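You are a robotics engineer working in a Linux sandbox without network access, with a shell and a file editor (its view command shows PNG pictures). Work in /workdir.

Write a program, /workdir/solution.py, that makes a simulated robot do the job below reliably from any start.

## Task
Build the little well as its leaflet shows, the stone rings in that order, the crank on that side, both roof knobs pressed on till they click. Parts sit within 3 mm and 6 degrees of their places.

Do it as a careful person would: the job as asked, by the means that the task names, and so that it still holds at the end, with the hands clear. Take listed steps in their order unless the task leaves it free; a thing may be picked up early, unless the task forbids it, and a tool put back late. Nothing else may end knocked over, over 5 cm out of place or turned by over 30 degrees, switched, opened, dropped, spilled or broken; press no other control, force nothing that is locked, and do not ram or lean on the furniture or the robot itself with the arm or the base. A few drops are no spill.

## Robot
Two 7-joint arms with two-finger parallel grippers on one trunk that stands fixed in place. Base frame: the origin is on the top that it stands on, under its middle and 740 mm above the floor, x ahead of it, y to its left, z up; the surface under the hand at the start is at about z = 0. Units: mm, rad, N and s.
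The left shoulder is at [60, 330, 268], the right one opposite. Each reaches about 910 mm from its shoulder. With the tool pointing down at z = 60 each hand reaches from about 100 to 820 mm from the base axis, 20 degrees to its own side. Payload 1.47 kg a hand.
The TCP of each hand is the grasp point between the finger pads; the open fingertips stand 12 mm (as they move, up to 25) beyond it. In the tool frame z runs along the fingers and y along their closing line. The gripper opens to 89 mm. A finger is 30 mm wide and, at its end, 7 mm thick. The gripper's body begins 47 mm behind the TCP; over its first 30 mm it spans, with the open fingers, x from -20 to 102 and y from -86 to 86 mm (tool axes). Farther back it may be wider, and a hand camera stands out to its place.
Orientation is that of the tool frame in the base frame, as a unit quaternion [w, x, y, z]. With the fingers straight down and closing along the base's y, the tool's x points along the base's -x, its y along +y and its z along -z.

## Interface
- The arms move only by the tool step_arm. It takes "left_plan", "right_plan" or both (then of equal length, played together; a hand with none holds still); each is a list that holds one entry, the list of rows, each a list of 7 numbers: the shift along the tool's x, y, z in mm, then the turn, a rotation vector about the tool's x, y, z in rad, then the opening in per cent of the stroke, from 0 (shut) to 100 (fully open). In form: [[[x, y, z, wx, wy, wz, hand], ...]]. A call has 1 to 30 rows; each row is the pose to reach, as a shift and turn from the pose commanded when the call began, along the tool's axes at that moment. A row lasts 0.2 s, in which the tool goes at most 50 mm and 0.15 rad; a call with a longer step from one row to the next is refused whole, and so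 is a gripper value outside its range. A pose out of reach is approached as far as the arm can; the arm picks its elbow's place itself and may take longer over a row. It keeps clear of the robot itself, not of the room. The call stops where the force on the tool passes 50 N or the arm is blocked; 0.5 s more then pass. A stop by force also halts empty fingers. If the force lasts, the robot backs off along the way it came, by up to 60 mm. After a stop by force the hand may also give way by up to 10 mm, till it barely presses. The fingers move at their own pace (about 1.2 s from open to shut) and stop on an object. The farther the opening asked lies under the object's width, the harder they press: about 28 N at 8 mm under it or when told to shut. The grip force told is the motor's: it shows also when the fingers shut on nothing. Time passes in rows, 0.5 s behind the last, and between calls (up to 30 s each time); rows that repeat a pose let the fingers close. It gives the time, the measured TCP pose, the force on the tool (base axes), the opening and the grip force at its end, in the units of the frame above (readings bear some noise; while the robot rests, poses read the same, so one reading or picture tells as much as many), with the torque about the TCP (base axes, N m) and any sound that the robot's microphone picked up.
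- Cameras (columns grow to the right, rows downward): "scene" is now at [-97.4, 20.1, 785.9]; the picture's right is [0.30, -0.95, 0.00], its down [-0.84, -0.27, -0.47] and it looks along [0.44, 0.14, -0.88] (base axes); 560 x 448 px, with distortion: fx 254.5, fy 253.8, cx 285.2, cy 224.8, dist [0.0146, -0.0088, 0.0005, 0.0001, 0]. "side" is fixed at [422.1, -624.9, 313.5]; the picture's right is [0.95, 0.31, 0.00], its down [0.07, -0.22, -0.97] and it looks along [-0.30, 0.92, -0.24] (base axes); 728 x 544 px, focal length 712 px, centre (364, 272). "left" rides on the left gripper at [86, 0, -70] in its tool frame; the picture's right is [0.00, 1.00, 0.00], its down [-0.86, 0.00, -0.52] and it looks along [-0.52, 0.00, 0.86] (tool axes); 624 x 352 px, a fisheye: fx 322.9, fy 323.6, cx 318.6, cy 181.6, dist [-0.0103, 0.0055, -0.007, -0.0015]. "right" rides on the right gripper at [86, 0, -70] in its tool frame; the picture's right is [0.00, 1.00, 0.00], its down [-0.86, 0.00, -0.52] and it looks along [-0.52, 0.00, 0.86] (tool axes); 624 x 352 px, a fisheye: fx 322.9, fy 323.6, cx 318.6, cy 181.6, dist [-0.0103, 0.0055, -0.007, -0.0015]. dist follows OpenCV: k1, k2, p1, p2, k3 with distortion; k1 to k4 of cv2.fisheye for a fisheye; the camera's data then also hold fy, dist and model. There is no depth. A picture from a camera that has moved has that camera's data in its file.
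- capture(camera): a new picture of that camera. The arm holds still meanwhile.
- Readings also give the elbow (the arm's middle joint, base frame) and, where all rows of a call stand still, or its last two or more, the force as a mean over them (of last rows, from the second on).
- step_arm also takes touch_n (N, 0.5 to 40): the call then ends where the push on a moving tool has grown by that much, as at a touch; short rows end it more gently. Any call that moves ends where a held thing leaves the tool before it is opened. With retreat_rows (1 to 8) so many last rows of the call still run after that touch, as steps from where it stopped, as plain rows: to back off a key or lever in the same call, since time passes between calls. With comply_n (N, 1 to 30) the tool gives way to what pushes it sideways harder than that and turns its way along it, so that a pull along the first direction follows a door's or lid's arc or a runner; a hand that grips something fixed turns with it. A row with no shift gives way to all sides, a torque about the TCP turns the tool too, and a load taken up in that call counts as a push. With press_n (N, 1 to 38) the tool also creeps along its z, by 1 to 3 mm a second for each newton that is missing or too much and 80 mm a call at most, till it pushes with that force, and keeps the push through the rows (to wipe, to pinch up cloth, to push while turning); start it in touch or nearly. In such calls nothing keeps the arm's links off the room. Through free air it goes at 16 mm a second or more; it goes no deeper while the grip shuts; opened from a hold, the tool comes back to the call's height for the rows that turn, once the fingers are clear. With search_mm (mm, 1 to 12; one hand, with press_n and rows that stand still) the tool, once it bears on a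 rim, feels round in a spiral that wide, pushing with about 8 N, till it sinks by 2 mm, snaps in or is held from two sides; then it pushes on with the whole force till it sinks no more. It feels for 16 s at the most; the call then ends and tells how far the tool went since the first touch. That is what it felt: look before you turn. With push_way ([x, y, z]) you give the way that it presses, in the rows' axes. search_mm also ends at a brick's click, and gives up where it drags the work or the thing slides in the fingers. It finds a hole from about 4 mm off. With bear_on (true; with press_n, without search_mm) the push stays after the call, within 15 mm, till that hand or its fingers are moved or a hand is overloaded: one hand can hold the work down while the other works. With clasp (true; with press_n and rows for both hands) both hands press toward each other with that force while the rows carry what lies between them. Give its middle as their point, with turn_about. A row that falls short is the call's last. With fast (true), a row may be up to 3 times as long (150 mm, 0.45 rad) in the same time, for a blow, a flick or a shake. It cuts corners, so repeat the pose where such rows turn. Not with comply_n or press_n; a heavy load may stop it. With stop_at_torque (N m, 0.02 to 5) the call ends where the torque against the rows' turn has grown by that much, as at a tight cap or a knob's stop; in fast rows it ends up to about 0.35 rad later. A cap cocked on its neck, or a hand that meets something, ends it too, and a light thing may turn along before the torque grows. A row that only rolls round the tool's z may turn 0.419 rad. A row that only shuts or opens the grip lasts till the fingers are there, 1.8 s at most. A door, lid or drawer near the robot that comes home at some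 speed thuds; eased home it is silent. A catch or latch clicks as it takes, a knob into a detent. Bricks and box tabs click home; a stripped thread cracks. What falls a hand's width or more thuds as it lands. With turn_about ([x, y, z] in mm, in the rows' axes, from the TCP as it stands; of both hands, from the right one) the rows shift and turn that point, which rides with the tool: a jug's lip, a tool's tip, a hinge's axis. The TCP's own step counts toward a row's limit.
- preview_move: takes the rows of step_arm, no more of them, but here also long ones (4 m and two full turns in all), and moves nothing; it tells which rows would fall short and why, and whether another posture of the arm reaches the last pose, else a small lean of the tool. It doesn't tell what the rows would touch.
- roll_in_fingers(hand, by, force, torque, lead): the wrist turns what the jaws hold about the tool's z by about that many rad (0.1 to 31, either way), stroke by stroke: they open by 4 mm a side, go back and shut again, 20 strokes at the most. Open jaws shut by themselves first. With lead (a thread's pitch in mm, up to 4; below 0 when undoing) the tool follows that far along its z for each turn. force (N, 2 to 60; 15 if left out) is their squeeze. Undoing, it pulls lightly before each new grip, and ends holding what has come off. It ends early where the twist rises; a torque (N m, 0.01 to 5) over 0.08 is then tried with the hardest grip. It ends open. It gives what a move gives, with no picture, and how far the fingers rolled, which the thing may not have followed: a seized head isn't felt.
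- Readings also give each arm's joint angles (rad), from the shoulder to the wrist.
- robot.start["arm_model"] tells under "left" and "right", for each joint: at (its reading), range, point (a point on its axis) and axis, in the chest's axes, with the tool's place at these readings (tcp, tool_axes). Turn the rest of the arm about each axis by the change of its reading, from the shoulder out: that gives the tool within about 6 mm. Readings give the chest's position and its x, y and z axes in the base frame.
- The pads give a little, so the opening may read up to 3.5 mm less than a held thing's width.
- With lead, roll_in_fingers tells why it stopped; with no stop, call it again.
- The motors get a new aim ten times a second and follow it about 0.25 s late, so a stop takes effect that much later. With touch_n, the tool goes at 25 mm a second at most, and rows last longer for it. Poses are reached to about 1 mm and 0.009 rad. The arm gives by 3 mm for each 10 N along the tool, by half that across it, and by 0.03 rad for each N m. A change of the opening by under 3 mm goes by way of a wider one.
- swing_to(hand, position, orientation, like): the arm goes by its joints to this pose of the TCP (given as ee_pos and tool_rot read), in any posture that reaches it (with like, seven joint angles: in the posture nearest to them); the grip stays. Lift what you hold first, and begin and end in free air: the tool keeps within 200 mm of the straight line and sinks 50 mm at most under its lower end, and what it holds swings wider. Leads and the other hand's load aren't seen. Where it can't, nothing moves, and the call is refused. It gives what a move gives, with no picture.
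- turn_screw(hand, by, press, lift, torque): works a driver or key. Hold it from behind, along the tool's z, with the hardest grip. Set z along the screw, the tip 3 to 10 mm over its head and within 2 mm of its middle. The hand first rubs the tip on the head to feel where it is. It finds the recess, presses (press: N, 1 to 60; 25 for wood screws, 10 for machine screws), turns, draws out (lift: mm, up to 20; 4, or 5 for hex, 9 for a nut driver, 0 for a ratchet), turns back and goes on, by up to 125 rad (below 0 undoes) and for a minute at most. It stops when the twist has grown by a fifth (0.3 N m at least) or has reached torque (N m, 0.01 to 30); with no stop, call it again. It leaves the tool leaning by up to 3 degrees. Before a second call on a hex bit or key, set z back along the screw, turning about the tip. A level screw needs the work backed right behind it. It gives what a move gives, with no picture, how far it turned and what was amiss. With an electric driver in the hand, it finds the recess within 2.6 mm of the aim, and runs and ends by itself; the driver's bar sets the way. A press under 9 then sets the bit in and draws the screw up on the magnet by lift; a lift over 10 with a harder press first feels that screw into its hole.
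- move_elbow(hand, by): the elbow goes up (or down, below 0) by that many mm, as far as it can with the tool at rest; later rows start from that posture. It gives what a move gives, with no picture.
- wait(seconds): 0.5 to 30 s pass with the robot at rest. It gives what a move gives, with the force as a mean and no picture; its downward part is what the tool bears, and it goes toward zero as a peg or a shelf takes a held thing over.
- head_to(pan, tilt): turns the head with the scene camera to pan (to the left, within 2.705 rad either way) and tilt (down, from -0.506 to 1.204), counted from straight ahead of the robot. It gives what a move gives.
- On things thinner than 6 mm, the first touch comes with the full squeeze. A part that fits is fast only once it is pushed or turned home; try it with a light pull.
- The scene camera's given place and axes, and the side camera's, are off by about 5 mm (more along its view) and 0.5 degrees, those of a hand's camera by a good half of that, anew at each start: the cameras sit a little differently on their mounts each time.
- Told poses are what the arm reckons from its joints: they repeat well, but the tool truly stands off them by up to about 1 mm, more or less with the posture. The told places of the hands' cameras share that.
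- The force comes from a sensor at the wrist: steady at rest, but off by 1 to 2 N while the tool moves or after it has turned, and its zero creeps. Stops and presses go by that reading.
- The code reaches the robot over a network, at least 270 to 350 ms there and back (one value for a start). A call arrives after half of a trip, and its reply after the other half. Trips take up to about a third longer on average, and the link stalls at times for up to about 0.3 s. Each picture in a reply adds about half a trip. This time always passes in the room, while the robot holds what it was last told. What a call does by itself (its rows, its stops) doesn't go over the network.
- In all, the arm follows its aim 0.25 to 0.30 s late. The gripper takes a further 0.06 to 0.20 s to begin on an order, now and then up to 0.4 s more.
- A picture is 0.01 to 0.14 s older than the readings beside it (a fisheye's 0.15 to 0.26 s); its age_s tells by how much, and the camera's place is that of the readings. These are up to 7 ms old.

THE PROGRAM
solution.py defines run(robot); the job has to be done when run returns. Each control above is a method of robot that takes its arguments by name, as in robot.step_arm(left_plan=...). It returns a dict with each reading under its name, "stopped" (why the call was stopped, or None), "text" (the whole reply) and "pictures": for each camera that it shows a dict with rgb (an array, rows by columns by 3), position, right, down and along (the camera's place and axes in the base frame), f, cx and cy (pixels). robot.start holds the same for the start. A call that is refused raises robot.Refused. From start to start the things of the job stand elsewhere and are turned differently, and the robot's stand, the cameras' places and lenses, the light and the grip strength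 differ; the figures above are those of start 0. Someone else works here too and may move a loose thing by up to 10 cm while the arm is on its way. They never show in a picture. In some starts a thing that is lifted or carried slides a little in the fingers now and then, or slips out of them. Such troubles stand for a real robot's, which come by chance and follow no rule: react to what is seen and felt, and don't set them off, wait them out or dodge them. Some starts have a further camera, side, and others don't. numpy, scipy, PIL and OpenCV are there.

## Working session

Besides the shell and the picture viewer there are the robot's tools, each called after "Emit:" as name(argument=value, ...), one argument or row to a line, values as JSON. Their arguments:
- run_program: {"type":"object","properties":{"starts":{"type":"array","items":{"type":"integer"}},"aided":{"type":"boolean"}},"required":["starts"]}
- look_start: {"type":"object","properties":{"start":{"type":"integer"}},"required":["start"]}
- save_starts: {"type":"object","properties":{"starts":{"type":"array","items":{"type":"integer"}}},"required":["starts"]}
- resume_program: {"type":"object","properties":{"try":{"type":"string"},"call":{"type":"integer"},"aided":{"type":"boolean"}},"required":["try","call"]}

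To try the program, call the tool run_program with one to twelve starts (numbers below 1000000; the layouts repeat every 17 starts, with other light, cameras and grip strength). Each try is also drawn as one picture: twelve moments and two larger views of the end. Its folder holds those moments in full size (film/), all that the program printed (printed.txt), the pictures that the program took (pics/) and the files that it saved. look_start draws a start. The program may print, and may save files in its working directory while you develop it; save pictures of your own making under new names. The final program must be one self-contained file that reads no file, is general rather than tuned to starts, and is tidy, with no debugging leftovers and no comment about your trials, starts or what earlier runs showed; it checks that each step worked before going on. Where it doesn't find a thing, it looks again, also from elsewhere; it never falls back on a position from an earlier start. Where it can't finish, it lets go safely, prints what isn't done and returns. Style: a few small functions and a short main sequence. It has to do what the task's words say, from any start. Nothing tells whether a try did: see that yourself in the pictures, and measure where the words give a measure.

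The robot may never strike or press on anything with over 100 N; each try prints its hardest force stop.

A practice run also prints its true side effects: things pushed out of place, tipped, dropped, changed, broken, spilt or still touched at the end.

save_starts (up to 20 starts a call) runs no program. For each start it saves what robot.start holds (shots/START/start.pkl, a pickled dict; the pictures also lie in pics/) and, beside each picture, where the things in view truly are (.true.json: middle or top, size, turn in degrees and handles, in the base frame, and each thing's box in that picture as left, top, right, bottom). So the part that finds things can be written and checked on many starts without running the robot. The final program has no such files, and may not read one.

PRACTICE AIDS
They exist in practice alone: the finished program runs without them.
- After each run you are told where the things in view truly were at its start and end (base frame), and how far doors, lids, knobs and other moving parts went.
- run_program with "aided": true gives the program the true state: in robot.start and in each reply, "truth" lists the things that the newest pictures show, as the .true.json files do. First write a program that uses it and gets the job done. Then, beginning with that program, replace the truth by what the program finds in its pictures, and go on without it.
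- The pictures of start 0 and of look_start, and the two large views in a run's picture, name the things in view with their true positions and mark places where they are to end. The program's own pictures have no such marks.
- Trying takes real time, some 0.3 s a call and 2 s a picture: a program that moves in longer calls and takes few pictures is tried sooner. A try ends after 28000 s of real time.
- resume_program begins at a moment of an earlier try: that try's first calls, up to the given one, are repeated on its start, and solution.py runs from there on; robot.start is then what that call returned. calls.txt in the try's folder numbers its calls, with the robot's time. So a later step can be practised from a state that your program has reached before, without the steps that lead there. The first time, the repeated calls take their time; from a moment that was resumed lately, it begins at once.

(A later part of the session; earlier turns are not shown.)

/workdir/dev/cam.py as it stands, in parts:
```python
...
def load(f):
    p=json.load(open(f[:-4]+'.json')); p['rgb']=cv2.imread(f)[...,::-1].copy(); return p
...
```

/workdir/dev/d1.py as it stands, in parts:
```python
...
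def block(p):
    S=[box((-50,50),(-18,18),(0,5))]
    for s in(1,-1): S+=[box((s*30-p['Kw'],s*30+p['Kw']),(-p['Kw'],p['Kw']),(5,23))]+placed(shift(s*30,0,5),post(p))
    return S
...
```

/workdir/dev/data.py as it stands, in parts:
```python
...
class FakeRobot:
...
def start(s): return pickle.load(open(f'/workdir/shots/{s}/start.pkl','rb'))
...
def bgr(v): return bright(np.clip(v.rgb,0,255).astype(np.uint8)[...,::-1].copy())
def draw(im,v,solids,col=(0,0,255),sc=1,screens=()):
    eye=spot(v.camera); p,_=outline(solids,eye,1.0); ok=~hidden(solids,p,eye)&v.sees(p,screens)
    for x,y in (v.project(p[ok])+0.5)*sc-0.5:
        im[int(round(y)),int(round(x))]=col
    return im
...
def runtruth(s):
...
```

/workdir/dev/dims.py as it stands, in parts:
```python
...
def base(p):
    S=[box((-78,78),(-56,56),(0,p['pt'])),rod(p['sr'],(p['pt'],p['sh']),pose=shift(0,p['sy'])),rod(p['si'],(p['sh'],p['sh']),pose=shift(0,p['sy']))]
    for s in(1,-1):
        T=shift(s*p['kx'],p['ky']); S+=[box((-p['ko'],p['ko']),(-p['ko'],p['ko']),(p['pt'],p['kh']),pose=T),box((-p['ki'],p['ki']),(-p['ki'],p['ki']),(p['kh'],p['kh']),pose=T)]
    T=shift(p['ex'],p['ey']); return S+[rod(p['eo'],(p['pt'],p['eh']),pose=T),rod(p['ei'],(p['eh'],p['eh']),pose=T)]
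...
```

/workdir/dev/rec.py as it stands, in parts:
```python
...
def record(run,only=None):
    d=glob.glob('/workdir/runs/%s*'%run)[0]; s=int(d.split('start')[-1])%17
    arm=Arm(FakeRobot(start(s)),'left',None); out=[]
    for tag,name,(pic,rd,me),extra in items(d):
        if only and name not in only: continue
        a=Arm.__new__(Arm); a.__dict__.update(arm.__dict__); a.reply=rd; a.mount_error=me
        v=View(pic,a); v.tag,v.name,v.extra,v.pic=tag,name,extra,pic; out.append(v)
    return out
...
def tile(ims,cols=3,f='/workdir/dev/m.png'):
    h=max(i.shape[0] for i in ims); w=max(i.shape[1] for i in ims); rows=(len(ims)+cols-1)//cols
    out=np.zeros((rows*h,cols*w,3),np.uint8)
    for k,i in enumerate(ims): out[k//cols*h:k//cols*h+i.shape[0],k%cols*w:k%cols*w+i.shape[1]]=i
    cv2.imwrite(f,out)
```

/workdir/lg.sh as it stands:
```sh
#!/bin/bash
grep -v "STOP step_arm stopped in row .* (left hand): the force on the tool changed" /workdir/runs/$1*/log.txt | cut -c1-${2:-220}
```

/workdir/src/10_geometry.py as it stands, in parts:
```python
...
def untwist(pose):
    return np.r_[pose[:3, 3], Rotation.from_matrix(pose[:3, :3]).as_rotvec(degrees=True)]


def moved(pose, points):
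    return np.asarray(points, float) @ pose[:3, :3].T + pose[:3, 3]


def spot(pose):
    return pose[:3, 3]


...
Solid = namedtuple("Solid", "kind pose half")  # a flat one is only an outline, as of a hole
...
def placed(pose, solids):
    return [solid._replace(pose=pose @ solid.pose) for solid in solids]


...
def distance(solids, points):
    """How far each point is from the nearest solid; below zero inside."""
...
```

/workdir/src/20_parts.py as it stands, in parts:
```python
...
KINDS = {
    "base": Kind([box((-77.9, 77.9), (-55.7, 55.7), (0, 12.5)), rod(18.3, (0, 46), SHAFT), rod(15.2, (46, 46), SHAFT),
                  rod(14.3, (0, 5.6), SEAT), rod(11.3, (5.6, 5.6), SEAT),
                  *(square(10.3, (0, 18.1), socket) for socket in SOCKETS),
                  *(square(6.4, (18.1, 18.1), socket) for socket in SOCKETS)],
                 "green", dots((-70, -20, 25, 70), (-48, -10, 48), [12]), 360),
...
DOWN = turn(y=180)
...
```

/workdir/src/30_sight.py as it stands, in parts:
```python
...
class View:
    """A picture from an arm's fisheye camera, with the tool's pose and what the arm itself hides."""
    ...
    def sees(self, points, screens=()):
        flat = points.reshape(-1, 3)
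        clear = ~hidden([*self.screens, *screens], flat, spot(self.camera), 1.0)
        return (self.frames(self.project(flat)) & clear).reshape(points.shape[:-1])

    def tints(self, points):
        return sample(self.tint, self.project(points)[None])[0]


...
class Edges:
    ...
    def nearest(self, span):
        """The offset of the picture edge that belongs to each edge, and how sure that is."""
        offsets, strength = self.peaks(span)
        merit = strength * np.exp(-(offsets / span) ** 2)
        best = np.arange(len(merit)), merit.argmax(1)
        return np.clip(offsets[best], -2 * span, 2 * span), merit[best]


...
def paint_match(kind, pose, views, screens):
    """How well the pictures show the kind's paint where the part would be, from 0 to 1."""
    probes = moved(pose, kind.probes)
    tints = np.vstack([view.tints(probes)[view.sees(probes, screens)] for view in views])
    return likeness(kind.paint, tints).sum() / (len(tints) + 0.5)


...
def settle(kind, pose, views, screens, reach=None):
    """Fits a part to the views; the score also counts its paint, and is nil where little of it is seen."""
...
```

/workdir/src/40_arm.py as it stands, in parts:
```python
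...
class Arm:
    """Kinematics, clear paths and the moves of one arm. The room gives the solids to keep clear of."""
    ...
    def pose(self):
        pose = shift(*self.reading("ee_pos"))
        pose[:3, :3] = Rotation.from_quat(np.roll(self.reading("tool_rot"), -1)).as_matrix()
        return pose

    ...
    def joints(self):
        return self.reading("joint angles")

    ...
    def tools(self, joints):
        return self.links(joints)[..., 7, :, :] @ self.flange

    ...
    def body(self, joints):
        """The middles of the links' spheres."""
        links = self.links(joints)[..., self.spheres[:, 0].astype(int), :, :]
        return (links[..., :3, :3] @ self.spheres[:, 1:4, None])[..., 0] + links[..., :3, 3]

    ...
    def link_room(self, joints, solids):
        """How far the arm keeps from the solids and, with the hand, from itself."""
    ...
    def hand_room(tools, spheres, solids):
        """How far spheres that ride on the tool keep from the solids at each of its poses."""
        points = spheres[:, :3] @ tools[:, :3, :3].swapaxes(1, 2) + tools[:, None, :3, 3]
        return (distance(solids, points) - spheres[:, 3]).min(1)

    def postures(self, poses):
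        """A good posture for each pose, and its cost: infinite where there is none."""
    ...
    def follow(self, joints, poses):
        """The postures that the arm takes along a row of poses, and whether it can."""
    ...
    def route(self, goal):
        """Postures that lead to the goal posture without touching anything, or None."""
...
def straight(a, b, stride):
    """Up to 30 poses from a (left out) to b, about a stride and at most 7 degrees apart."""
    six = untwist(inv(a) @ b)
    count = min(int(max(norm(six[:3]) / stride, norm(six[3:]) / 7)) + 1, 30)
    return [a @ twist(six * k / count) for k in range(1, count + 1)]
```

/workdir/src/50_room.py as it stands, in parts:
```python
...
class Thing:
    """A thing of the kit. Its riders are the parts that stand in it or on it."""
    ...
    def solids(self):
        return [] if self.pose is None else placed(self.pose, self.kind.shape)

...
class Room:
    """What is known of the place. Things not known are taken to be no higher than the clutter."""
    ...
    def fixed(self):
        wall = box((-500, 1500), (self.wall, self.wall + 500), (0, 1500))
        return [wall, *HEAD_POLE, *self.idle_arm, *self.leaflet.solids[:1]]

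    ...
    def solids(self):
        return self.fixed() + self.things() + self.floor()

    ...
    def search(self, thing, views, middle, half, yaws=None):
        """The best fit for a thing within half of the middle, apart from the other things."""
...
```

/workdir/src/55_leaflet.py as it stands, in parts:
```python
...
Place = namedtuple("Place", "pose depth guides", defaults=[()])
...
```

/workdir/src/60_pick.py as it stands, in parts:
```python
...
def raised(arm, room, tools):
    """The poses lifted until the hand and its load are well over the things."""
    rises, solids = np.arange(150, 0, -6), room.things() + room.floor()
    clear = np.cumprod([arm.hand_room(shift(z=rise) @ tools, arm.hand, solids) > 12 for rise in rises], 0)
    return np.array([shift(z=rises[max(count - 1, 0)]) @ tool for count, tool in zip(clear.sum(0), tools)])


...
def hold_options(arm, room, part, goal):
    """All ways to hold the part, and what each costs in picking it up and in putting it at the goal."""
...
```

Emit:
run_program(
  starts=[17,18,19],
  aided=true,
)

```text
start 17: the program ran to its end; ended at 198 s after 90 calls; force stops 0; side effects: none; picture: runs/019_start17/film.png
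truly, at the start (base frame, mm): grey stone ring middle [373.0, -25.0, 6.0], turned 173.0 degrees; cream stone ring middle [77.0, 188.0, 6.0], turned -173.0 degrees; grey stone ring middle [67.0, 102.0, 6.0], turned -135.0 degrees; red stone ring middle [233.0, -111.0, 6.0], turned 172.0 degrees; well post middle [196.0, 310.0, 84.0], turned 178.0 degrees; well post middle [256.0, 308.0, 84.0], turned 178.0 degrees; windlass middle [357.0, 243.0, 6.0], turned -116.0 degrees; tie beam middle [433.0, 152.0, 5.0], turned 91.0 degrees; well roof middle [273.0, 395.0, 18.0], turned 168.0 degrees; toy pail middle [178.0, -6.0, 17.0], turned -168.0 degrees; roof knob middle [114.0, -41.0, 9.0], turned 174.0 degrees; roof knob middle [392.0, 130.0, 9.0], turned 166.0 degrees; post block middle [226.0, 303.0, 12.0], turned 88.0 degrees; well leaflet middle [574.0, 80.0, 133.0], turned -93.0 degrees; well base middle [236.0, 150.0, 30.0], turned -90.0 degrees; burner cap middle [406.0, -235.0, 7.0], turned 90.0 degrees
truly, at the end (base frame, mm): grey stone ring middle [244.0, 150.0, 20.0], turned -141.0 degrees; cream stone ring middle [245.0, 149.0, 32.0], turned 150.0 degrees; grey stone ring middle [67.0, 102.0, 6.0], turned -135.0 degrees; red stone ring middle [233.0, -111.0, 6.0], turned 172.0 degrees; well post middle [196.0, 310.0, 84.0], turned 178.0 degrees; well post middle [256.0, 308.0, 84.0], turned 178.0 degrees; windlass middle [357.0, 243.0, 6.0], turned -116.0 degrees; tie beam middle [433.0, 152.0, 5.0], turned 91.0 degrees; well roof middle [273.0, 395.0, 18.0], turned 168.0 degrees; toy pail middle [178.0, -6.0, 17.0], turned -168.0 degrees; roof knob middle [114.0, -41.0, 9.0], turned 174.0 degrees; roof knob middle [392.0, 130.0, 9.0], turned 166.0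 degrees; well base middle [236.0, 150.0, 30.0], turned -90.0 degrees; post block middle [226.0, 303.0, 12.0], turned 88.0 degrees; well leaflet middle [574.0, 80.0, 133.0], turned -93.0 degrees; gas ring middle [296.0, -490.0, 42.0], turned -90.0 degrees
Trying anew: found no clear way
Trying anew: found no clear way
Trying anew: found no clear way
Trying anew: found no clear way
Trying anew: found no clear way
Not done: gave up on the grey ring; left to fit: grey ring, red ring, pail, post, post, windlass, beam, roof, knob, knob

start 18: the program ran to its end; ended at 57 s after 15 calls; force stops 0; side effects: none; picture: runs/019_start18/film.png
truly, at the start (base frame, mm): grey stone ring middle [268.0, 329.0, 6.0], turned 140.0 degrees; cream stone ring middle [81.0, 432.0, 6.0], turned -7.0 degrees; grey stone ring middle [398.0, 460.0, 6.0], turned -6.0 degrees; red stone ring middle [126.0, 646.0, 6.0], turned -107.0 degrees; well post middle [271.0, 723.0, 84.0], turned 176.0 degrees; well post middle [331.0, 719.0, 84.0], turned 176.0 degrees; windlass middle [429.0, 578.0, 6.0], turned -62.0 degrees; tie beam middle [257.0, 842.0, 5.0], turned 13.0 degrees; well roof middle [419.0, 812.0, 18.0], turned 8.0 degrees; toy pail middle [384.0, 322.0, 17.0], turned -105.0 degrees; roof knob middle [431.0, 704.0, 9.0], turned 125.0 degrees; roof knob middle [500.0, 475.0, 9.0], turned 139.0 degrees; gas ring middle [346.0, -40.0, 42.0], turned -90.0 degrees; burner crown middle [456.0, 125.0, 11.0], turned -20.0 degrees; pan support middle [301.0, 175.0, 25.0], turned 92.0 degrees; gas ring leaflet middle [630.0, -40.0, 133.0], turned -90.0 degrees
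truly, at the end (base frame, mm): grey stone ring middle [268.0, 329.0, 6.0], turned 140.0 degrees; cream stone ring middle [81.0, 432.0, 6.0], turned -7.0 degrees; grey stone ring middle [398.0, 460.0, 6.0], turned -6.0 degrees; red stone ring middle [126.0, 646.0, 6.0], turned -107.0 degrees; well post middle [271.0, 723.0, 84.0], turned 176.0 degrees; well post middle [331.0, 719.0, 84.0], turned 176.0 degrees; windlass middle [429.0, 578.0, 6.0], turned -62.0 degrees; tie beam middle [257.0, 842.0, 5.0], turned 13.0 degrees; well roof middle [419.0, 812.0, 18.0], turned 8.0 degrees; toy pail middle [384.0, 322.0, 17.0], turned -105.0 degrees; roof knob middle [431.0, 704.0, 9.0], turned 125.0 degrees; roof knob middle [500.0, 475.0, 9.0], turned 139.0 degrees; tall peg middle [370.0, -443.0, 62.0], turned 90.0 degrees; tall peg middle [282.0, -443.0, 62.0], turned 90.0 degrees; short peg middle [326.0, -443.0, 41.0], turned 90.0 degrees; short peg middle [414.0, -443.0, 41.0], turned 90.0 degrees
Not done: didn't find the leaflet; left to fit: all

start 19: the program ran to its end; ended at 638 s after 368 calls; force stops 0; side effects: none; picture: runs/019_start19/film.png
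truly, at the start (base frame, mm): grey stone ring middle [375.0, 60.0, 6.0], turned -15.0 degrees; cream stone ring middle [170.0, 302.0, 6.0], turned -48.0 degrees; grey stone ring middle [413.0, -27.0, 6.0], turned 144.0 degrees; red stone ring middle [174.0, 96.0, 6.0], turned -31.0 degrees; well post middle [268.0, 327.0, 84.0], turned -171.0 degrees; well post middle [328.0, 336.0, 84.0], turned -171.0 degrees; windlass middle [442.0, 204.0, 6.0], turned -96.0 degrees; tie beam middle [451.0, 362.0, 5.0], turned -177.0 degrees; well roof middle [419.0, 452.0, 18.0], turned 14.0 degrees; toy pail middle [491.0, 50.0, 17.0], turned 3.0 degrees; roof knob middle [482.0, -21.0, 9.0], turned 129.0 degrees; roof knob middle [372.0, 194.0, 9.0], turned 6.0 degrees; post block middle [299.0, 325.0, 12.0], turned 99.0 degrees; well base middle [286.0, 200.0, 30.0], turned -90.0 degrees; well leaflet middle [630.0, 200.0, 133.0], turned -90.0 degrees; burner cap middle [456.0, -185.0, 7.0], turned 90.0 degrees
truly, at the end (base frame, mm): grey stone ring middle [294.0, 200.0, 20.0], turned 0.0 degrees; cream stone ring middle [294.0, 200.0, 32.0], turned -47.0 degrees; grey stone ring middle [294.0, 201.0, 44.0], turned 174.0 degrees; red stone ring middle [294.0, 200.0, 56.0], turned -1.0 degrees; well post middle [299.0, 252.0, 92.0], turned -90.0 degrees; well post middle [300.0, 148.0, 92.0], turned -90.0 degrees; windlass middle [299.0, 189.0, 94.0], turned -90.0 degrees; tie beam middle [307.0, 199.0, 131.0], turned 90.0 degrees; well roof middle [307.0, 200.0, 146.0], turned -90.0 degrees; toy pail middle [254.0, 245.0, 31.0], turned 88.0 degrees; roof knob middle [306.0, 252.0, 173.0], turned 159.0 degrees; roof knob middle [306.0, 148.0, 173.0], turned -9.0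 degrees; well base middle [286.0, 200.0, 30.0], turned -90.0 degrees; post block middle [299.0, 325.0, 12.0], turned 99.0 degrees; gas ring middle [346.0, -440.0, 42.0], turned -90.0 degrees; well leaflet middle [630.0, 200.0, 133.0], turned -90.0 degrees
Trying anew: missed the cream ring
```

```bash
cd /workdir; ./lg.sh 019_start17 170 | head -70; echo ------; ./lg.sh 019_start18 170; echo -----; ./lg.sh 019_start19 170 | grep -E "find|TROUBLE|STEP|insert|truth|SLID|TEXT|STOP|shut|END"
```

```text
find block 0 0.25 [227.86 303.73   0.     0.     0.    -1.55]
find roof 0 0.41 [274.7  395.74   0.     0.     0.   168.26]
find beam 0 0.51 [434.99 152.82   0.     0.     0.    91.09]
find windlass 0 0.40 [ 358.92  256.67    0.     -0.     -0.   -115.97]
find red ring 0 0.51 [ 235.85 -110.47    0.      0.      0.      0.  ]
find cream ring 0 0.44 [ 79.35 188.66   0.     0.     0.     0.  ]
find grey ring 0 0.54 [375.1  -24.42   0.     0.     0.     0.  ]
find grey ring 0 0.42 [ 69.08 102.75   0.     0.     0.     0.  ]
find knob 0 0.51 [116.96 -40.79   0.     0.     0.     0.  ]
find knob 0 0.45 [394.64 130.66   0.     0.     0.     0.  ]
find pail 0 0.28 [181.6   -5.15   0.     0.     0.    14.41]
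rings [-0.    0.03  0.01  0.15] [-0.12 -0.05 -0.08 -1.  ]
crank [0.19 0.01]
wall 490 base [237.34 150.34  -0.     0.     0.12 -89.81] 6
== STEP 0 grey ring clock 87.60 cpu 56.37 call 25
look grey ring 0.57 [-1.03 -0.06  0.  ] other 0.57 1.04
between 0.56 1.00 [0.11 0.31 0.02] hold [ -0.   0. -30.]
shut 53.30
    truth-mine in tool [-0.05  0.25  0.76] yaw  tilt 0
hold firm 0.46 [-0.5  -0.78 -0.34] slid 0.53 [-1.63  1.68 -1.39] 
base 0.65 0.55 [ 0.24  0.05  0.28 -0.04]
insert [0. 0.] short 0.04 of 46 foot [-0.01 -0.52]
base 0.61 1.62 [-0.38 -0.14 -0.42  0.15]
check 0.60 1.36 [-0.38 -0.23 -0.44  0.96 -0.99  0.  ]
== STEP 1 cream ring clock 130.90 cpu 62.65 call 49
look cream ring 0.51 [-1.66  0.12  0.  ] other 0.51 1.66
between 0.49 1.00 [0.16 0.13 0.02] hold [-25.07  25.07  87.44]
shut 53.60
    truth-mine in tool [-2.39 -0.22  1.04] yaw  tilt 1
hold firm 0.50 [-0.25 -0.42  0.58] slid 0.56 [-1.11  1.45  1.22] 
base 0.67 0.45 [-0.35 -0.05 -0.06 -0.04]
insert [0. 0.] short 2.49 of 34 foot [0.22 0.11]
base 0.62 1.57 [ 0.11 -0.02 -0.16  0.03]
check 0.68 0.51 [ 1.09  0.24  0.41 -2.6   0.75  0.  ]
== STEP 2 grey ring clock 174.40 cpu 66.09 call 75
TROUBLE found no clear way 175.80 [244.8 148.6  93. ]
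TROUBLE found no clear way 180.40 [243.8 147.8  99.4]
TROUBLE found no clear way 185.00 [244.  147.9 105.1]
TROUBLE found no clear way 189.70 [244.5 148.2 111.4]
TROUBLE found no clear way 194.40 [244.5 148.2 117.3]
FAILED gave up on the grey ring
END 197.90 73.44
------
FAILED didn't find the leaflet
END 56.50 48.00
-----
find block 0 0.25 [300.06 328.77   0.     0.     0.     8.35]
find roof 0 0.48 [418.13 453.23   0.     0.     0.    14.28]
find beam 0 0.53 [450.7  363.09   0.     0.     0.     3.28]
find windlass 0 0.46 [436.65 217.12   0.    -0.    -0.   -95.63]
find red ring 0 0.52 [174.07  96.93   0.     0.     0.     0.  ]
find cream ring 0 0.55 [169.68 303.27   0.     0.     0.     0.  ]
find grey ring 0 0.68 [412.3  -25.72   0.     0.     0.     0.  ]
find grey ring 0 0.66 [374.93  60.6    0.     0.     0.     0.  ]
find knob 0 0.55 [371.44 194.71   0.     0.     0.     0.  ]
find knob 0 0.50 [481.71 -19.94   0.     0.     0.     0.  ]
find pail 0 0.25 [491.38  51.15   0.     0.     0.     6.53]
== STEP 0 grey ring clock 92.50 cpu 57.56 call 24
shut 54.10
    truth-mine in tool [ 0.51  0.6  -0.04] yaw  tilt 0
insert [0. 0.] short -0.44 of 46 foot [ 0.01 -0.19]
== STEP 1 cream ring clock 136.80 cpu 63.83 call 48
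shut 0.00
TROUBLE missed the cream ring 150.10 [172.  299.1 105.4]
shut 52.90
    truth-mine in tool [ 0.29 -0.01  0.16] yaw  tilt 0
insert [0. 0.] short 0.41 of 34 foot [ 0.23 -0.15]
== STEP 2 grey ring clock 192.40 cpu 69.48 call 84
shut 53.10
    truth-mine in tool [ 1.33 -1.   -0.23] yaw  tilt 0
insert [0. 0.] short 0.13 of 22 foot [0.23 0.31]
== STEP 3 red ring clock 229.40 cpu 72.76 call 108
shut 55.90
    truth-mine in tool [-0.2  -0.17  0.29] yaw  tilt 0
insert [0. 0.] short 0.63 of 10 foot [0.26 0.06]
== STEP 4 pail clock 267.30 cpu 76.12 call 134
shut 20.50
    truth-mine in tool [ 0.68 -0.66 -0.15] yaw -1.99 tilt 1
insert [0. 0.] short 0.29 of 6 foot [0.28 0.11]
== STEP 5 post clock 305.70 cpu 78.49 call 158
shut 12.00
    truth-mine in tool [1.12 0.24 0.07] yaw 0.16 tilt 1
insert [0. 0.] short 0.62 of 18 foot [ 0.5 -0.4]
== STEP 6 post clock 349.60 cpu 82.23 call 184
shut 12.00
    truth-mine in tool [ 0.68 -0.7   0.48] yaw 0.00 tilt 0
insert [0. 0.] short 18.59 of 18 foot [ 0.55 -0.06]
    truth-mine in tool [-0.32  0.28 -0.46] yaw 0.04 tilt 1
    truth-mine in tool [-0.4   0.79  0.24] yaw -0.04 tilt 1
insert [0. 0.] short 0.51 of 18 foot [ 0.09 -0.5 ]
== STEP 7 windlass clock 397.40 cpu 85.30 call 215
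shut 15.20
    truth-mine in tool [-0.45 -0.54 -0.54] yaw 0.40 tilt 76
    truth-mine in tool [ 0.05 -0.25 -0.63] yaw 0.40 tilt 75
insert [0. 0.] short 1.24 of 9 foot [ 0.21 -0.57]
== STEP 8 beam clock 445.80 cpu 88.75 call 246
shut 16.10
    truth-mine in tool [ 1.1  -0.04  0.21] yaw 180.16 tilt 1
    truth-mine in tool [ 1.59  0.53 -0.4 ] yaw 180.00 tilt 1
insert [0. 0.] short 0.07 of 45 foot [ 0.62 -0.04]
== STEP 9 roof clock 493.80 cpu 91.80 call 277
shut 14.00
    truth-mine in tool [ 0.9  -0.8   0.53] yaw 0.00 tilt 0
    truth-mine in tool [1.7  0.6  0.02] yaw 0.00 tilt 0
insert [0. 0.] short 0.43 of 35 foot [ 0.77 -0.53]
== STEP 10 knob clock 542.10 cpu 96.56 call 308
shut 14.50
    truth-mine in tool [ 0.75 -0.3  -0.48] yaw  tilt 0
    truth-mine in tool [0.63 0.37 0.02] yaw  tilt 0
  TEXT heard: snap
insert [0. 0.] short 0.22 of 7 foot [ 0.28 -0.13]
== STEP 11 knob clock 589.50 cpu 102.09 call 337
shut 14.50
    truth-mine in tool [ 0.81  0.13 -1.02] yaw  tilt 0
    truth-mine in tool [ 1.06  0.57 -0.23] yaw  tilt 1
  TEXT heard: snap
insert [0. 0.] short 0.72 of 7 foot [ 0.62 -0.31]
END 638.30 105.37
```

```bash
cd /workdir; ./lg.sh 019_start19 200 | sed -n '/STEP 1 /,/STEP 2 /p'; sed -n '48,66p' runs/019_start19/calls.txt | cut -c1-200; ls runs/019_start18/pics; cat runs/019_start18/calls.txt | cut -c1-160
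```

```text
== STEP 1 cream ring clock 136.80 cpu 63.83 call 48
look cream ring 0.54 [ 0.42 -1.15  0.  ] other 0.54 1.22
between 0.58 1.00 [-0.29  0.17  0.01] hold [ -33.36  -19.26 -116.34]
shut 0.00
TROUBLE missed the cream ring 150.10 [172.  299.1 105.4]
look cream ring 0.49 [0.26 0.65 0.  ] other 0.49 0.71
between 0.52 1.00 [ 0.59 -0.01  0.  ] hold [ -34.36   -4.52 -161.66]
shut 52.90
    truth-mine in tool [ 0.29 -0.01  0.16] yaw  tilt 0
hold firm 0.48 [ 0.   -0.87 -0.12] slid 0.50 [-0.86  1.23 -0.52] 
base 0.59 0.80 [-0.2  -0.13  0.05 -0.1 ]
insert [0. 0.] short 0.41 of 34 foot [ 0.23 -0.15]
base 0.50 1.79 [0.36 0.28 0.15 0.  ]
check 0.47 0.80 [-0.58  0.3  -0.32 -0.48  1.58  0.  ]
== STEP 2 grey ring clock 192.40 cpu 69.48 call 84
48 136.8 s step_arm
49 138.3 s step_arm
50 141.3 s swing_to
51 143.6 s swing_to
52 143.9 s capture
53 146.3 s step_arm
54 147.6 s step_arm
55 147.9 s capture
56 150.1 s step_arm
57 152.2 s step_arm
58 153.3 s step_arm
59 154.3 s step_arm
60 157.1 s swing_to
61 158.7 s swing_to
62 159.1 s capture
63 160.7 s step_arm
64 164.3 s step_arm
65 164.7 s capture
66 167.0 s step_arm
000_left.json
000_left.png
000_right.json
000_right.png
000_scene.json
000_scene.png
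000_side.json
000_side.png
005_left.json
005_left.png
009_left.json
009_left.png
012_left.json
012_left.png
015_left.json
015_left.png
018_left.json
018_left.png
021_left.json
021_left.png
1 2.1 s swing_to
2 3.8 s swing_to
3 5.3 s swing_to
4 5.6 s capture
5 8.5 s swing_to
6 13.2 s swing_to
7 13.6 s capture
8 21.0 s swing_to
9 21.4 s capture
10 30.7 s swing_to
11 31.0 s capture
12 42.3 s swing_to
13 42.6 s capture
14 56.5 s swing_to
15 56.8 s capture
```

View /workdir/runs/019_start18/film.png

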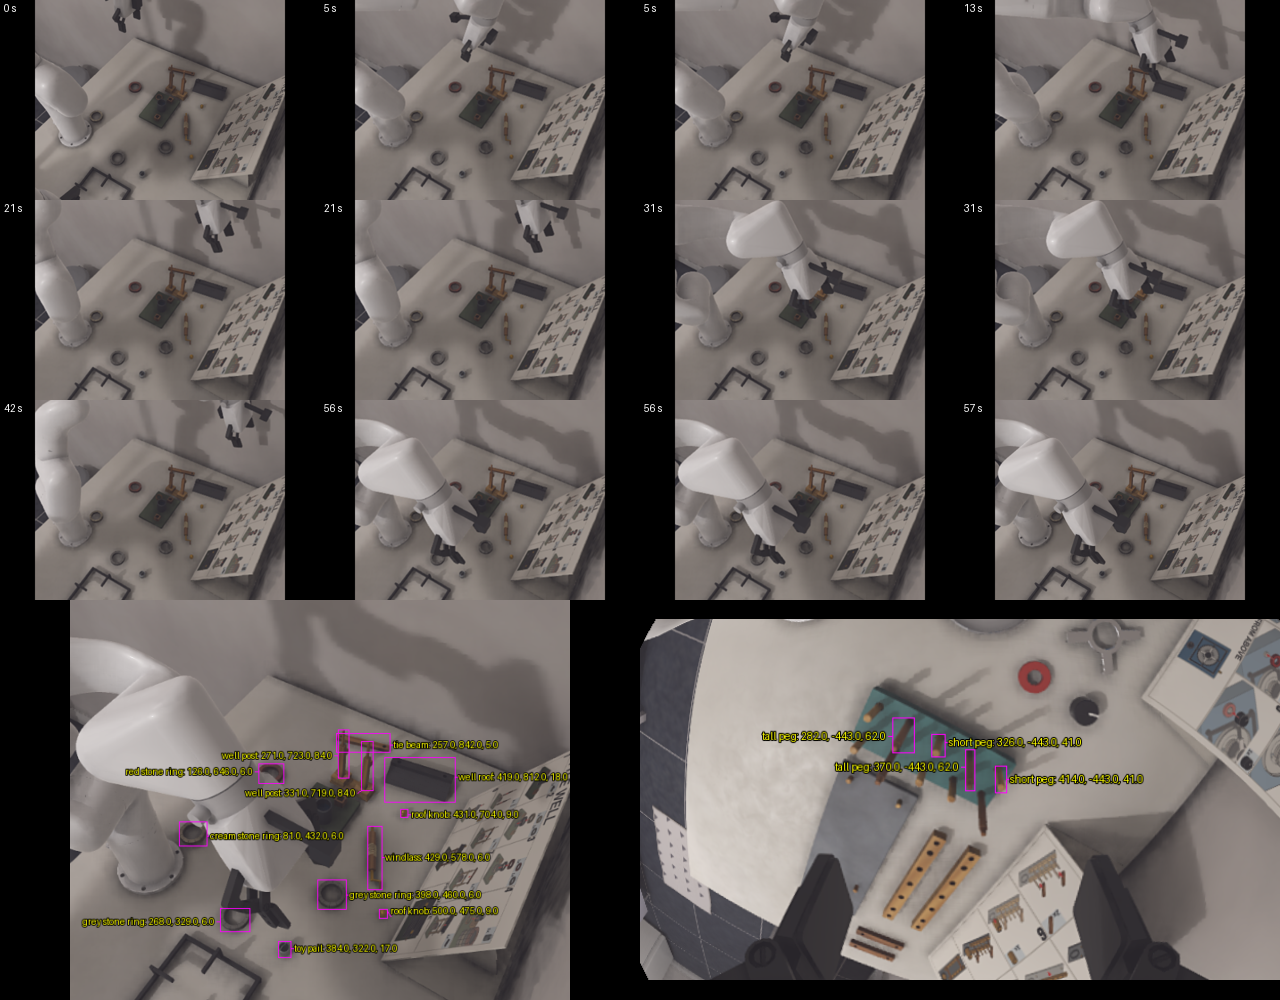

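```bash
cd /workdir; cat >> dev/rec.py <<'E'
def every(run):
    d=glob.glob('/workdir/runs/%s*'%run)[0]; s=int(d.split('start')[-1])%17
    room=Room(); arm=Arm(FakeRobot(start(s)),'left',room); out=[]; f=open(d+'/all.pks','rb')
    while f.peek(1):
        pic,rd,me=pickle.load(f)
        a=Arm.__new__(Arm); a.__dict__.update(arm.__dict__); a.reply=rd; a.mount_error=me
        v=View(pic,a); v.pic=pic; v.truth=rd.get('truth'); out.append(v)
    return out
def state(run,k):
    d=glob.glob('/workdir/runs/%s*'%run)[0]; s=pickle.load(open(d+'/state%d.pkl'%k,'rb'))
    room=Room(); arm=Arm(FakeRobot(s['start']),'left',room)
    arm.mount_error, arm.aim, arm.grip = s['mount'], s['aim'], s['grip']
    room.wall, room.wall_strength, room.clutter, room.idle_arm = s['wall'], 9, s['clutter'], [Solid(*x) for x in s['idle']]
    room.base.pose, room.leaflet.pose, room.block.pose = s['poses']
    room.parts = [Thing(n, p) for n, p, *_ in s['parts']]; room.vacant = s['vacant']
    room.base.riders, room.block.riders = ([t for t, x in zip(room.parts, s['parts']) if x[k]] for k in (2, 3))
    return arm,room,[(n, Place(*p)) for n, p in s['steps']]
E
cat > dev/v2.py <<'E'
from rec import *
V=every('019_start18'); room=V[0].arm.room; T=runtruth(1)
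room.base.pose=T['base'][0]; x,y,_=spot(room.base.pose)
for n in range(1,7):
    f=room.search(room.leaflet,V[:n],(x+280,y),(160,500),range(-110,-69)); g=room.search(room.leaflet,V[n-1:n],(x+280,y),(160,500),range(-110,-69))
    h=settle(KINDS['leaflet'],T['leaflet'][0],V[n-1:n],(),(8,8,0,0,0,3))
    print(n,spot(V[n-1].camera),'all %.2f'%f.score,untwist(f.pose)[[0,1,5]] if f.score else '','one %.2f'%g.score,untwist(g.pose)[[0,1,5]] if g.score else '','true %.2f'%h.score,'%.2f'%h.seen,untwist(h.pose)[[0,1,5]],paint_match(KINDS['leaflet'],h.pose,V[n-1:n],()))
    print('   ',V[n-1].tints(moved(h.pose,KINDS['leaflet'].probes)).mean(0),V[n-1].sees(moved(h.pose,KINDS['leaflet'].probes)).sum())
tile([draw(bgr(v),v,placed(h.pose if 0 else T['leaflet'][0],KINDS['leaflet'].shape)) for v in V],2)
E
cd dev; python3 v2.py
```

```text
1 [176.7 630.4 385.6] all 0.06 [420.84 269.93 -96.91] one 0.06 [420.84 269.93 -96.91] true 0.09 0.26 [532.24 613.5  -89.54] 0.18638327786091768
    [-0.67 -0.02 -0.03] 2
2 [477.8 600.9 439.1] all 0.21 [532.19 599.27 -89.9 ] one 0.21 [532.23 599.37 -89.93] true 0.19 0.71 [537.96 604.28 -89.99] 0.20163486959917512
    [-0.82 -0.01 -0.06] 8
3 [479.1 750.9 438.8] all 0.19 [532.46 607.84 -89.81] one 0.24 [532.81 611.4  -89.83] true 0.18 0.71 [538.   602.82 -89.66] 0.18589590675129383
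    [-0.83 -0.01 -0.06] 8
4 [478.6 450.5 439.2] all 0.20 [538.01 603.1  -89.84] one 0.21 [532.46 603.26 -89.83] true 0.26 0.72 [535.15 601.35 -88.79] 0.3939904593474631
    [-0.75 -0.03 -0.05] 8
5 [535.7 802.1 424.3] all 0.19 [538.15 604.35 -89.99] one 0.21 [534.76 604.83 -90.04] true 0.21 0.51 [534.78 604.84 -90.06] 0.27756108354292724
    [-0.52 -0.01 -0.02] 6
6 [479.1 301.5 439.7] all 0.18 [538.15 603.16 -89.84] one 0.27 [532.1  592.03 -89.84] true 0.29 0.68 [532.23 600.58 -89.87] 0.4779633878199749
    [-0.6   0.   -0.04] 8
```

View /workdir/dev/m.png

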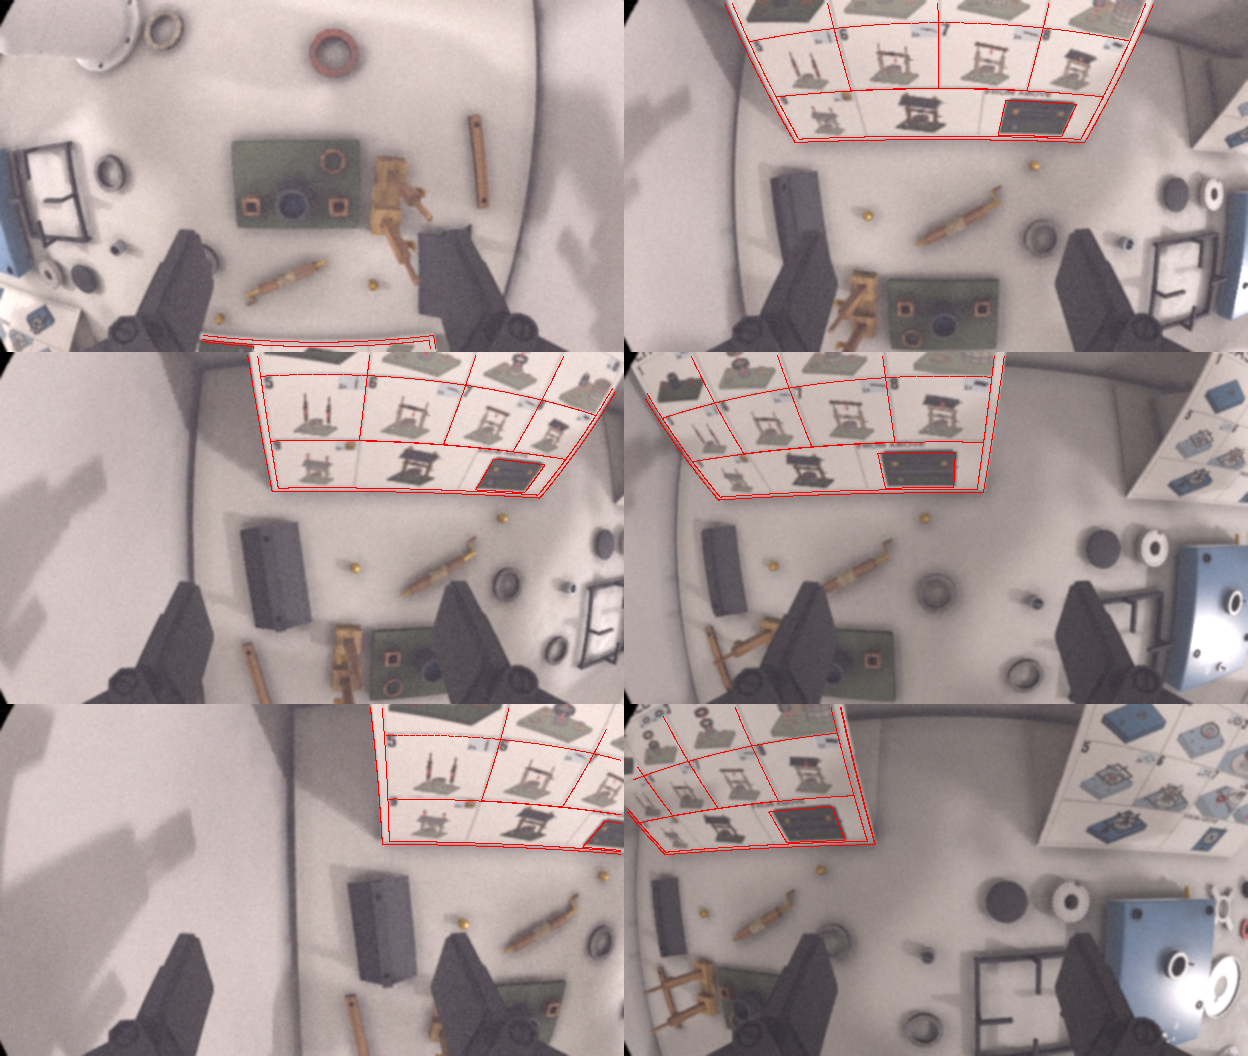

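```bash
cd /workdir/dev; cat > v3.py <<'E'
from rec import *
V=record('019_start19',['cream ring'])
for v in V[:2]+V[3:5]:
    print(v.tag,spot(v.tool),v.arm.joints); print(v.arm.reply['text'][:700]); print()
arm,room,steps=state('019_start19',1)
for v in (V[0],V[1],V[4]):
    j=v.arm.joints[None]; arm.grip=67
    print('link room',arm.link_room(j,room.fixed()),[round(float((distance([s],arm.body(j)[0][arm.spheres[:,0]>1])-arm.spheres[arm.spheres[:,0]>1,4]).min())) for s in room.fixed()[:4]])
E
python3 v3.py
```

```text
hover [171.8 299.2 112.5] [ 0.43 -0.72  0.27  2.98 -0.06  1.36 -0.43]
clock: 143.6
left_ee_pos: [171.8, 299.2, 112.5]
left_tool_rot: [-0.138, 0.832, -0.481, -0.238]
left_ft_force: [0.1, -0.3, -0.1]
left_ft_torque: [0.09, 0.01, -0.04]
left_gripper_width: 68.1
left_gripper_force: 0.1
left_joint angles: [0.431, -0.717, 0.269, 2.985, -0.061, 1.361, -0.431]
left_elbow: [-86.3, 381.8, 522.0]
right_ee_pos: [330.9, -379.3, 350.3]
right_tool_rot: [0.0, 0.26, 0.966, 0.0]
right_ft_force: [0.0, -0.1, 0.0]
right_ft_torque: [0.03, -0.01, 0.01]
right_gripper_width: 88.8
right_gripper_force: 0.1
right_joint angles: [0.051, -0.696, -0.15, 2.279, -0.096, 1.553, -2.679]
right_elbow: [-86.8, -344.9, 526.1]
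chest position: [-0.3, -0.2, 268.0]
chest axes: [[1.0, 0.0, 0.0], [0.0, 1.

between [171.9 299.2 105.4] [ 0.43 -0.69  0.27  3.   -0.06  1.33 -0.42]
clock: 147.6
left_ee_pos: [171.9, 299.2, 105.4]
left_tool_rot: [-0.138, 0.832, -0.481, -0.238]
left_ft_force: [0.0, 0.2, -0.4]
left_ft_torque: [0.0, 0.01, 0.02]
left_gripper_width: 68.1
left_gripper_force: 0.0
left_joint angles: [0.429, -0.693, 0.272, 2.995, -0.061, 1.328, -0.422]
left_elbow: [-80.8, 379.2, 526.1]
left hand out of reach, approached as far as the arm can: row 2 (row 2: the arm would meet the robot's body; short by 3.0 mm and 0.0 rad)
right_ee_pos: [330.9, -379.3, 350.3]
right_tool_rot: [0.0, 0.26, 0.966, 0.0]
right_ft_force: [0.0, -0.1, 0.1]
right_ft_torque: [0.03, 0.0, 0.01]
right_gripper_width: 88.8
right_gripper_force: 0.0
right_joint angles: [0.051, -0.696, -0.15, 2.279, 

between [170.3 302.7  28.7] [ 0.09 -0.45  0.21  3.11  0.12  0.9  -0.09]
clock: 164.3
left_ee_pos: [170.3, 302.7, 28.7]
left_tool_rot: [-0.028, 0.969, -0.127, -0.209]
left_ft_force: [0.3, 0.1, 0.1]
left_ft_torque: [-0.01, 0.03, 0.01]
left_gripper_width: 67.2
left_gripper_force: 0.1
left_joint angles: [0.094, -0.449, 0.211, 3.114, 0.117, 0.897, -0.087]
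left_elbow: [-21.8, 326.9, 554.2]
right_ee_pos: [330.9, -379.3, 350.3]
right_tool_rot: [0.0, 0.26, 0.966, 0.0]
right_ft_force: [0.1, 0.0, 0.0]
right_ft_torque: [0.0, 0.01, 0.0]
right_gripper_width: 88.8
right_gripper_force: 0.0
right_joint angles: [0.051, -0.696, -0.15, 2.279, -0.096, 1.553, -2.679]
right_elbow: [-86.8, -344.9, 526.1]
left joints allow a turn about the tool's z of: [0.524, -0.524]
chest position: [-

gripped [170.3 302.6  28.7] [ 0.09 -0.45  0.21  3.12  0.12  0.9  -0.09]
clock: 167.0
left_ee_pos: [170.3, 302.6, 28.7]
left_tool_rot: [-0.028, 0.97, -0.127, -0.208]
left_ft_force: [0.0, 0.1, 0.1]
left_mean force: [0.15, 0.13, 0.19]
left_ft_torque: [-0.03, 0.03, 0.01]
left_gripper_width: 52.9
left_gripper_force: 27.4
left_joint angles: [0.094, -0.45, 0.211, 3.115, 0.117, 0.897, -0.089]
left_elbow: [-21.8, 326.9, 554.2]
right_ee_pos: [330.9, -379.3, 350.3]
right_tool_rot: [0.0, 0.26, 0.966, 0.0]
right_ft_force: [0.1, 0.1, 0.0]
right_mean force: [0.08, 0.03, -0.03]
right_ft_torque: [0.0, 0.02, 0.01]
right_gripper_width: 88.8
right_gripper_force: 0.0
right_joint angles: [0.051, -0.696, -0.15, 2.279, -0.096, 1.553, -2.679]
right_elbow: [-86.8, -344.9, 526.1]
left joi

link room [48.96] [50, 237, 237, 204]
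link room [49.65] [53, 237, 234, 204]
link room [40.55] [93, 236, 232, 202]
```

Emit:
save_starts(
  starts=[100,101,102,103,104,105,106,107,108,109,110,111,112,113,114,115,116,117,118,119],
)

```text
shots/100: start.pkl, pics/000_scene.true.json, pics/000_right.true.json, pics/000_left.true.json, pics/000_side.true.json
shots/101: start.pkl, pics/000_scene.true.json, pics/000_right.true.json, pics/000_left.true.json, pics/000_side.true.json
shots/102: start.pkl, pics/000_scene.true.json, pics/000_right.true.json, pics/000_left.true.json, pics/000_side.true.json
shots/103: start.pkl, pics/000_scene.true.json, pics/000_right.true.json, pics/000_left.true.json, pics/000_side.true.json
shots/104: start.pkl, pics/000_scene.true.json, pics/000_right.true.json, pics/000_left.true.json, pics/000_side.true.json
shots/105: start.pkl, pics/000_scene.true.json, pics/000_right.true.json, pics/000_left.true.json, pics/000_side.true.json
shots/106: start.pkl, pics/000_scene.true.json, pics/000_right.true.json, pics/000_left.true.json, pics/000_side.true.json
shots/107: start.pkl, pics/000_scene.true.json, pics/000_right.true.json, pics/000_left.true.json, pics/000_side.true.json
shots/108: start.pkl, pics/000_scene.true.json, pics/000_right.true.json, pics/000_left.true.json, pics/000_side.true.json
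shots/109: start.pkl, pics/000_scene.true.json, pics/000_right.true.json, pics/000_left.true.json, pics/000_side.true.json
shots/110: start.pkl, pics/000_scene.true.json, pics/000_right.true.json, pics/000_left.true.json, pics/000_side.true.json
shots/111: start.pkl, pics/000_scene.true.json, pics/000_right.true.json, pics/000_left.true.json, pics/000_side.true.json
shots/112: start.pkl, pics/000_scene.true.json, pics/000_right.true.json, pics/000_left.true.json, pics/000_side.true.json
shots/113: start.pkl, pics/000_scene.true.json, pics/000_right.true.json, pics/000_left.true.json, pics/000_side.true.json
shots/114: start.pkl, pics/000_scene.true.json, pics/000_right.true.json, pics/000_left.true.json, pics/000_side.true.json
shots/115: start.pkl, pics/000_scene.true.json, pics/000_right.true.json, pics/000_left.true.json, pics/000_side.true.json
shots/116: start.pkl, pics/000_scene.true.json, pics/000_right.true.json, pics/000_left.true.json, pics/000_side.true.json
shots/117: start.pkl, pics/000_scene.true.json, pics/000_right.true.json, pics/000_left.true.json, pics/000_side.true.json
shots/118: start.pkl, pics/000_scene.true.json, pics/000_right.true.json, pics/000_left.true.json, pics/000_side.true.json
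shots/119: start.pkl, pics/000_scene.true.json, pics/000_right.true.json, pics/000_left.true.json, pics/000_side.true.json
```

```bash
cd /workdir/dev; cat > v4.py <<'E'
from rec import *
arm,room,steps=state('019_start17',2)
V=every('019_start17'); arm.reply=V[-1].arm.reply; arm.aim=arm.pose
part=[p for p in room.parts if p.name=='grey ring' and p not in room.base.riders][0]
goal=room.base.pose@steps[0][1].pose; arm.grip=67.4
holds,costs=hold_options(arm,room,part,goal); tools=part.pose@holds
best=np.argsort(costs)[:12]; print(np.isfinite(costs).sum(),costs[best])
R=raised(arm,room,tools[best]); J,c=arm.postures(R); J0,c0=arm.postures(tools[best])
for k,r,j,cc,j0 in zip(best,R,J,c,J0):
    print(untwist(inv(DOWN)@tools[k])[3:],'z',spot(r)[2].round(),'clear',arm.hand_room(r[None],arm.hand,room.solids()+arm.column),'cost %.1f'%cc,j,'follow',arm.follow(j[None],straight(r,tools[k],20)),'route',None if not np.isfinite(cc) else arm.route(j) is not None)
E
python3 v4.py
```

```text
48 [26.66 26.71 27.37 28.07 28.57 28.96 29.96 30.51 30.75 30.95 32.65 33.13]
[  0.   0. 135.] z 90.0 clear [15.95] cost inf [ 0.89 -0.86  0.81  3.    0.73  0.95  1.79] follow False route None
[  0.   0. 150.] z 90.0 clear [15.95] cost inf [ 0.89 -0.86  0.81  3.    0.73  0.95  1.53] follow False route None
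[  0.   0. 120.] z 90.0 clear [15.95] cost inf [ 0.89 -0.86  0.81  3.    0.73  0.95  2.06] follow False route None
[  0.   0. 105.] z 90.0 clear [15.95] cost inf [ 0.89 -0.86  0.81  3.    0.73  0.95  2.32] follow False route None
[ -9.42   3.9  134.73] z 92.0 clear [15.92] cost inf [ 0.89 -0.77  0.84  2.94  0.55  0.96  1.96] follow False route None
[-10.47   2.8  149.68] z 92.0 clear [15.92] cost inf [ 0.93 -0.79  0.83  2.96  0.55  0.94  1.73] follow False route None
[  -0.   -0. -120.] z 90.0 clear [15.95] cost inf [ 0.89 -0.86  0.81  3.    0.73  0.95 -0.04] follow False route None
[ 0.  0. 75.] z 90.0 clear [15.95] cost inf [ 0.89 -0.86  0.81  3.    0.73  0.95  2.84] follow False route None
[ 0.  0. 90.] z 90.0 clear [15.95] cost inf [ 0.89 -0.86  0.81  3.    0.73  0.95  2.58] follow False route None
[ 0.  0. 60.] z 90.0 clear [15.95] cost inf [ 0.89 -0.86  0.81  3.    0.73  0.95  3.1 ] follow False route None
[ 10.47  -2.8  149.68] z 92.0 clear [15.92] cost inf [ 0.8  -0.93  0.8   3.03  0.9   1.04  1.33] follow False route None
[ 11.51  -1.52 164.63] z 92.0 clear [15.92] cost inf [ 0.76 -0.89  0.8   3.    0.87  1.05  1.07] follow False route None
```

```bash
cd /workdir/dev; cat >> v4.py <<'E'
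print(arm.limits.T)
def detail(pose):
    import inspect,textwrap
    src=textwrap.dedent(inspect.getsource(Arm.postures)).replace('best = np.arange','print(np.column_stack([joints,miss,spare.min(1),room,cost])); best = np.arange'); g=dict(vars(S)); exec(src,g); g['postures'](arm,[pose])
detail(R[0]); detail(tools[best[0]])
E
python3 v4.py | tail -26
```

```text
[ 10.47  -2.8  149.68] z 92.0 clear [15.92] cost inf [ 0.8  -0.93  0.8   3.03  0.9   1.04  1.33] follow False route None
[ 11.51  -1.52 164.63] z 92.0 clear [15.92] cost inf [ 0.76 -0.89  0.8   3.    0.87  1.05  1.07] follow False route None
[[-3.05 -2.02 -3.05 -0.05 -3.05 -1.66 -3.05]
 [ 3.05  2.06  3.05  3.16  3.05  3.11  3.05]]
[[  0.89  -0.86   0.81   3.     0.73   0.95   1.79   0.     0.15 -30.02    inf]
 [  0.92  -0.83   0.77   3.01   0.7    0.93   1.82   0.     0.15 -31.3     inf]
 [  1.04  -0.77   0.63   3.02   0.56   0.87   1.92   0.     0.14 -34.92    inf]
 [  1.24  -0.71   0.39   3.04   0.35   0.8    2.07   0.     0.12 -38.81    inf]
 [  1.41  -0.68   0.16   3.05   0.14   0.77   2.22   0.     0.11 -41.12    inf]
 [  1.53  -0.67   0.     3.05   0.     0.77   2.32   0.     0.11 -42.24    inf]
 [  1.65  -0.68  -0.16   3.05  -0.14   0.77   2.41   0.     0.11 -43.04    inf]
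 [  1.82  -0.71  -0.39   3.04  -0.35   0.8    2.56   0.     0.12 -43.71    inf]
 [  2.02  -0.77  -0.63   3.02  -0.56   0.87   2.71   0.     0.14 -43.67    inf]
 [  2.14  -0.83  -0.77   3.01  -0.69   0.93   2.81   0.     0.15 -42.92    inf]
 [  2.17  -0.86  -0.81   3.01  -0.73   0.95   2.84   0.     0.15 -42.54    inf]]
[[ 0.84 -0.44  0.97  3.05  0.82  0.5   1.78  0.    0.11 11.43   inf]
 [ 0.85 -0.44  0.95  3.05  0.81  0.5   1.79  0.    0.11 11.85   inf]
 [ 1.   -0.38  0.75  3.07  0.65  0.44  1.9   0.    0.09 20.52 29.03]
 [ 1.23 -0.34  0.44  3.09  0.38  0.39  2.07  0.    0.07 38.01 19.26]
 [ 1.41 -0.33  0.18  3.1   0.16  0.37  2.22  0.    0.06 49.3  17.11]
 [ 1.53 -0.33  0.    3.1   0.    0.37  2.32  0.    0.06 53.13 17.22]
 [ 1.65 -0.33 -0.18  3.1  -0.16  0.37  2.41  0.    0.06 52.24 17.95]
 [ 1.83 -0.34 -0.44  3.09 -0.38  0.39  2.56  0.    0.07 46.01 19.61]
 [ 2.06 -0.38 -0.75  3.07 -0.65  0.44  2.73  0.    0.09 41.8  21.41]
 [ 2.21 -0.44 -0.95  3.05 -0.81  0.5   2.84  0.    0.11 33.15 28.01]
 [ 2.22 -0.44 -0.96  3.05 -0.82  0.5   2.85  0.    0.11 32.57 28.62]]
```

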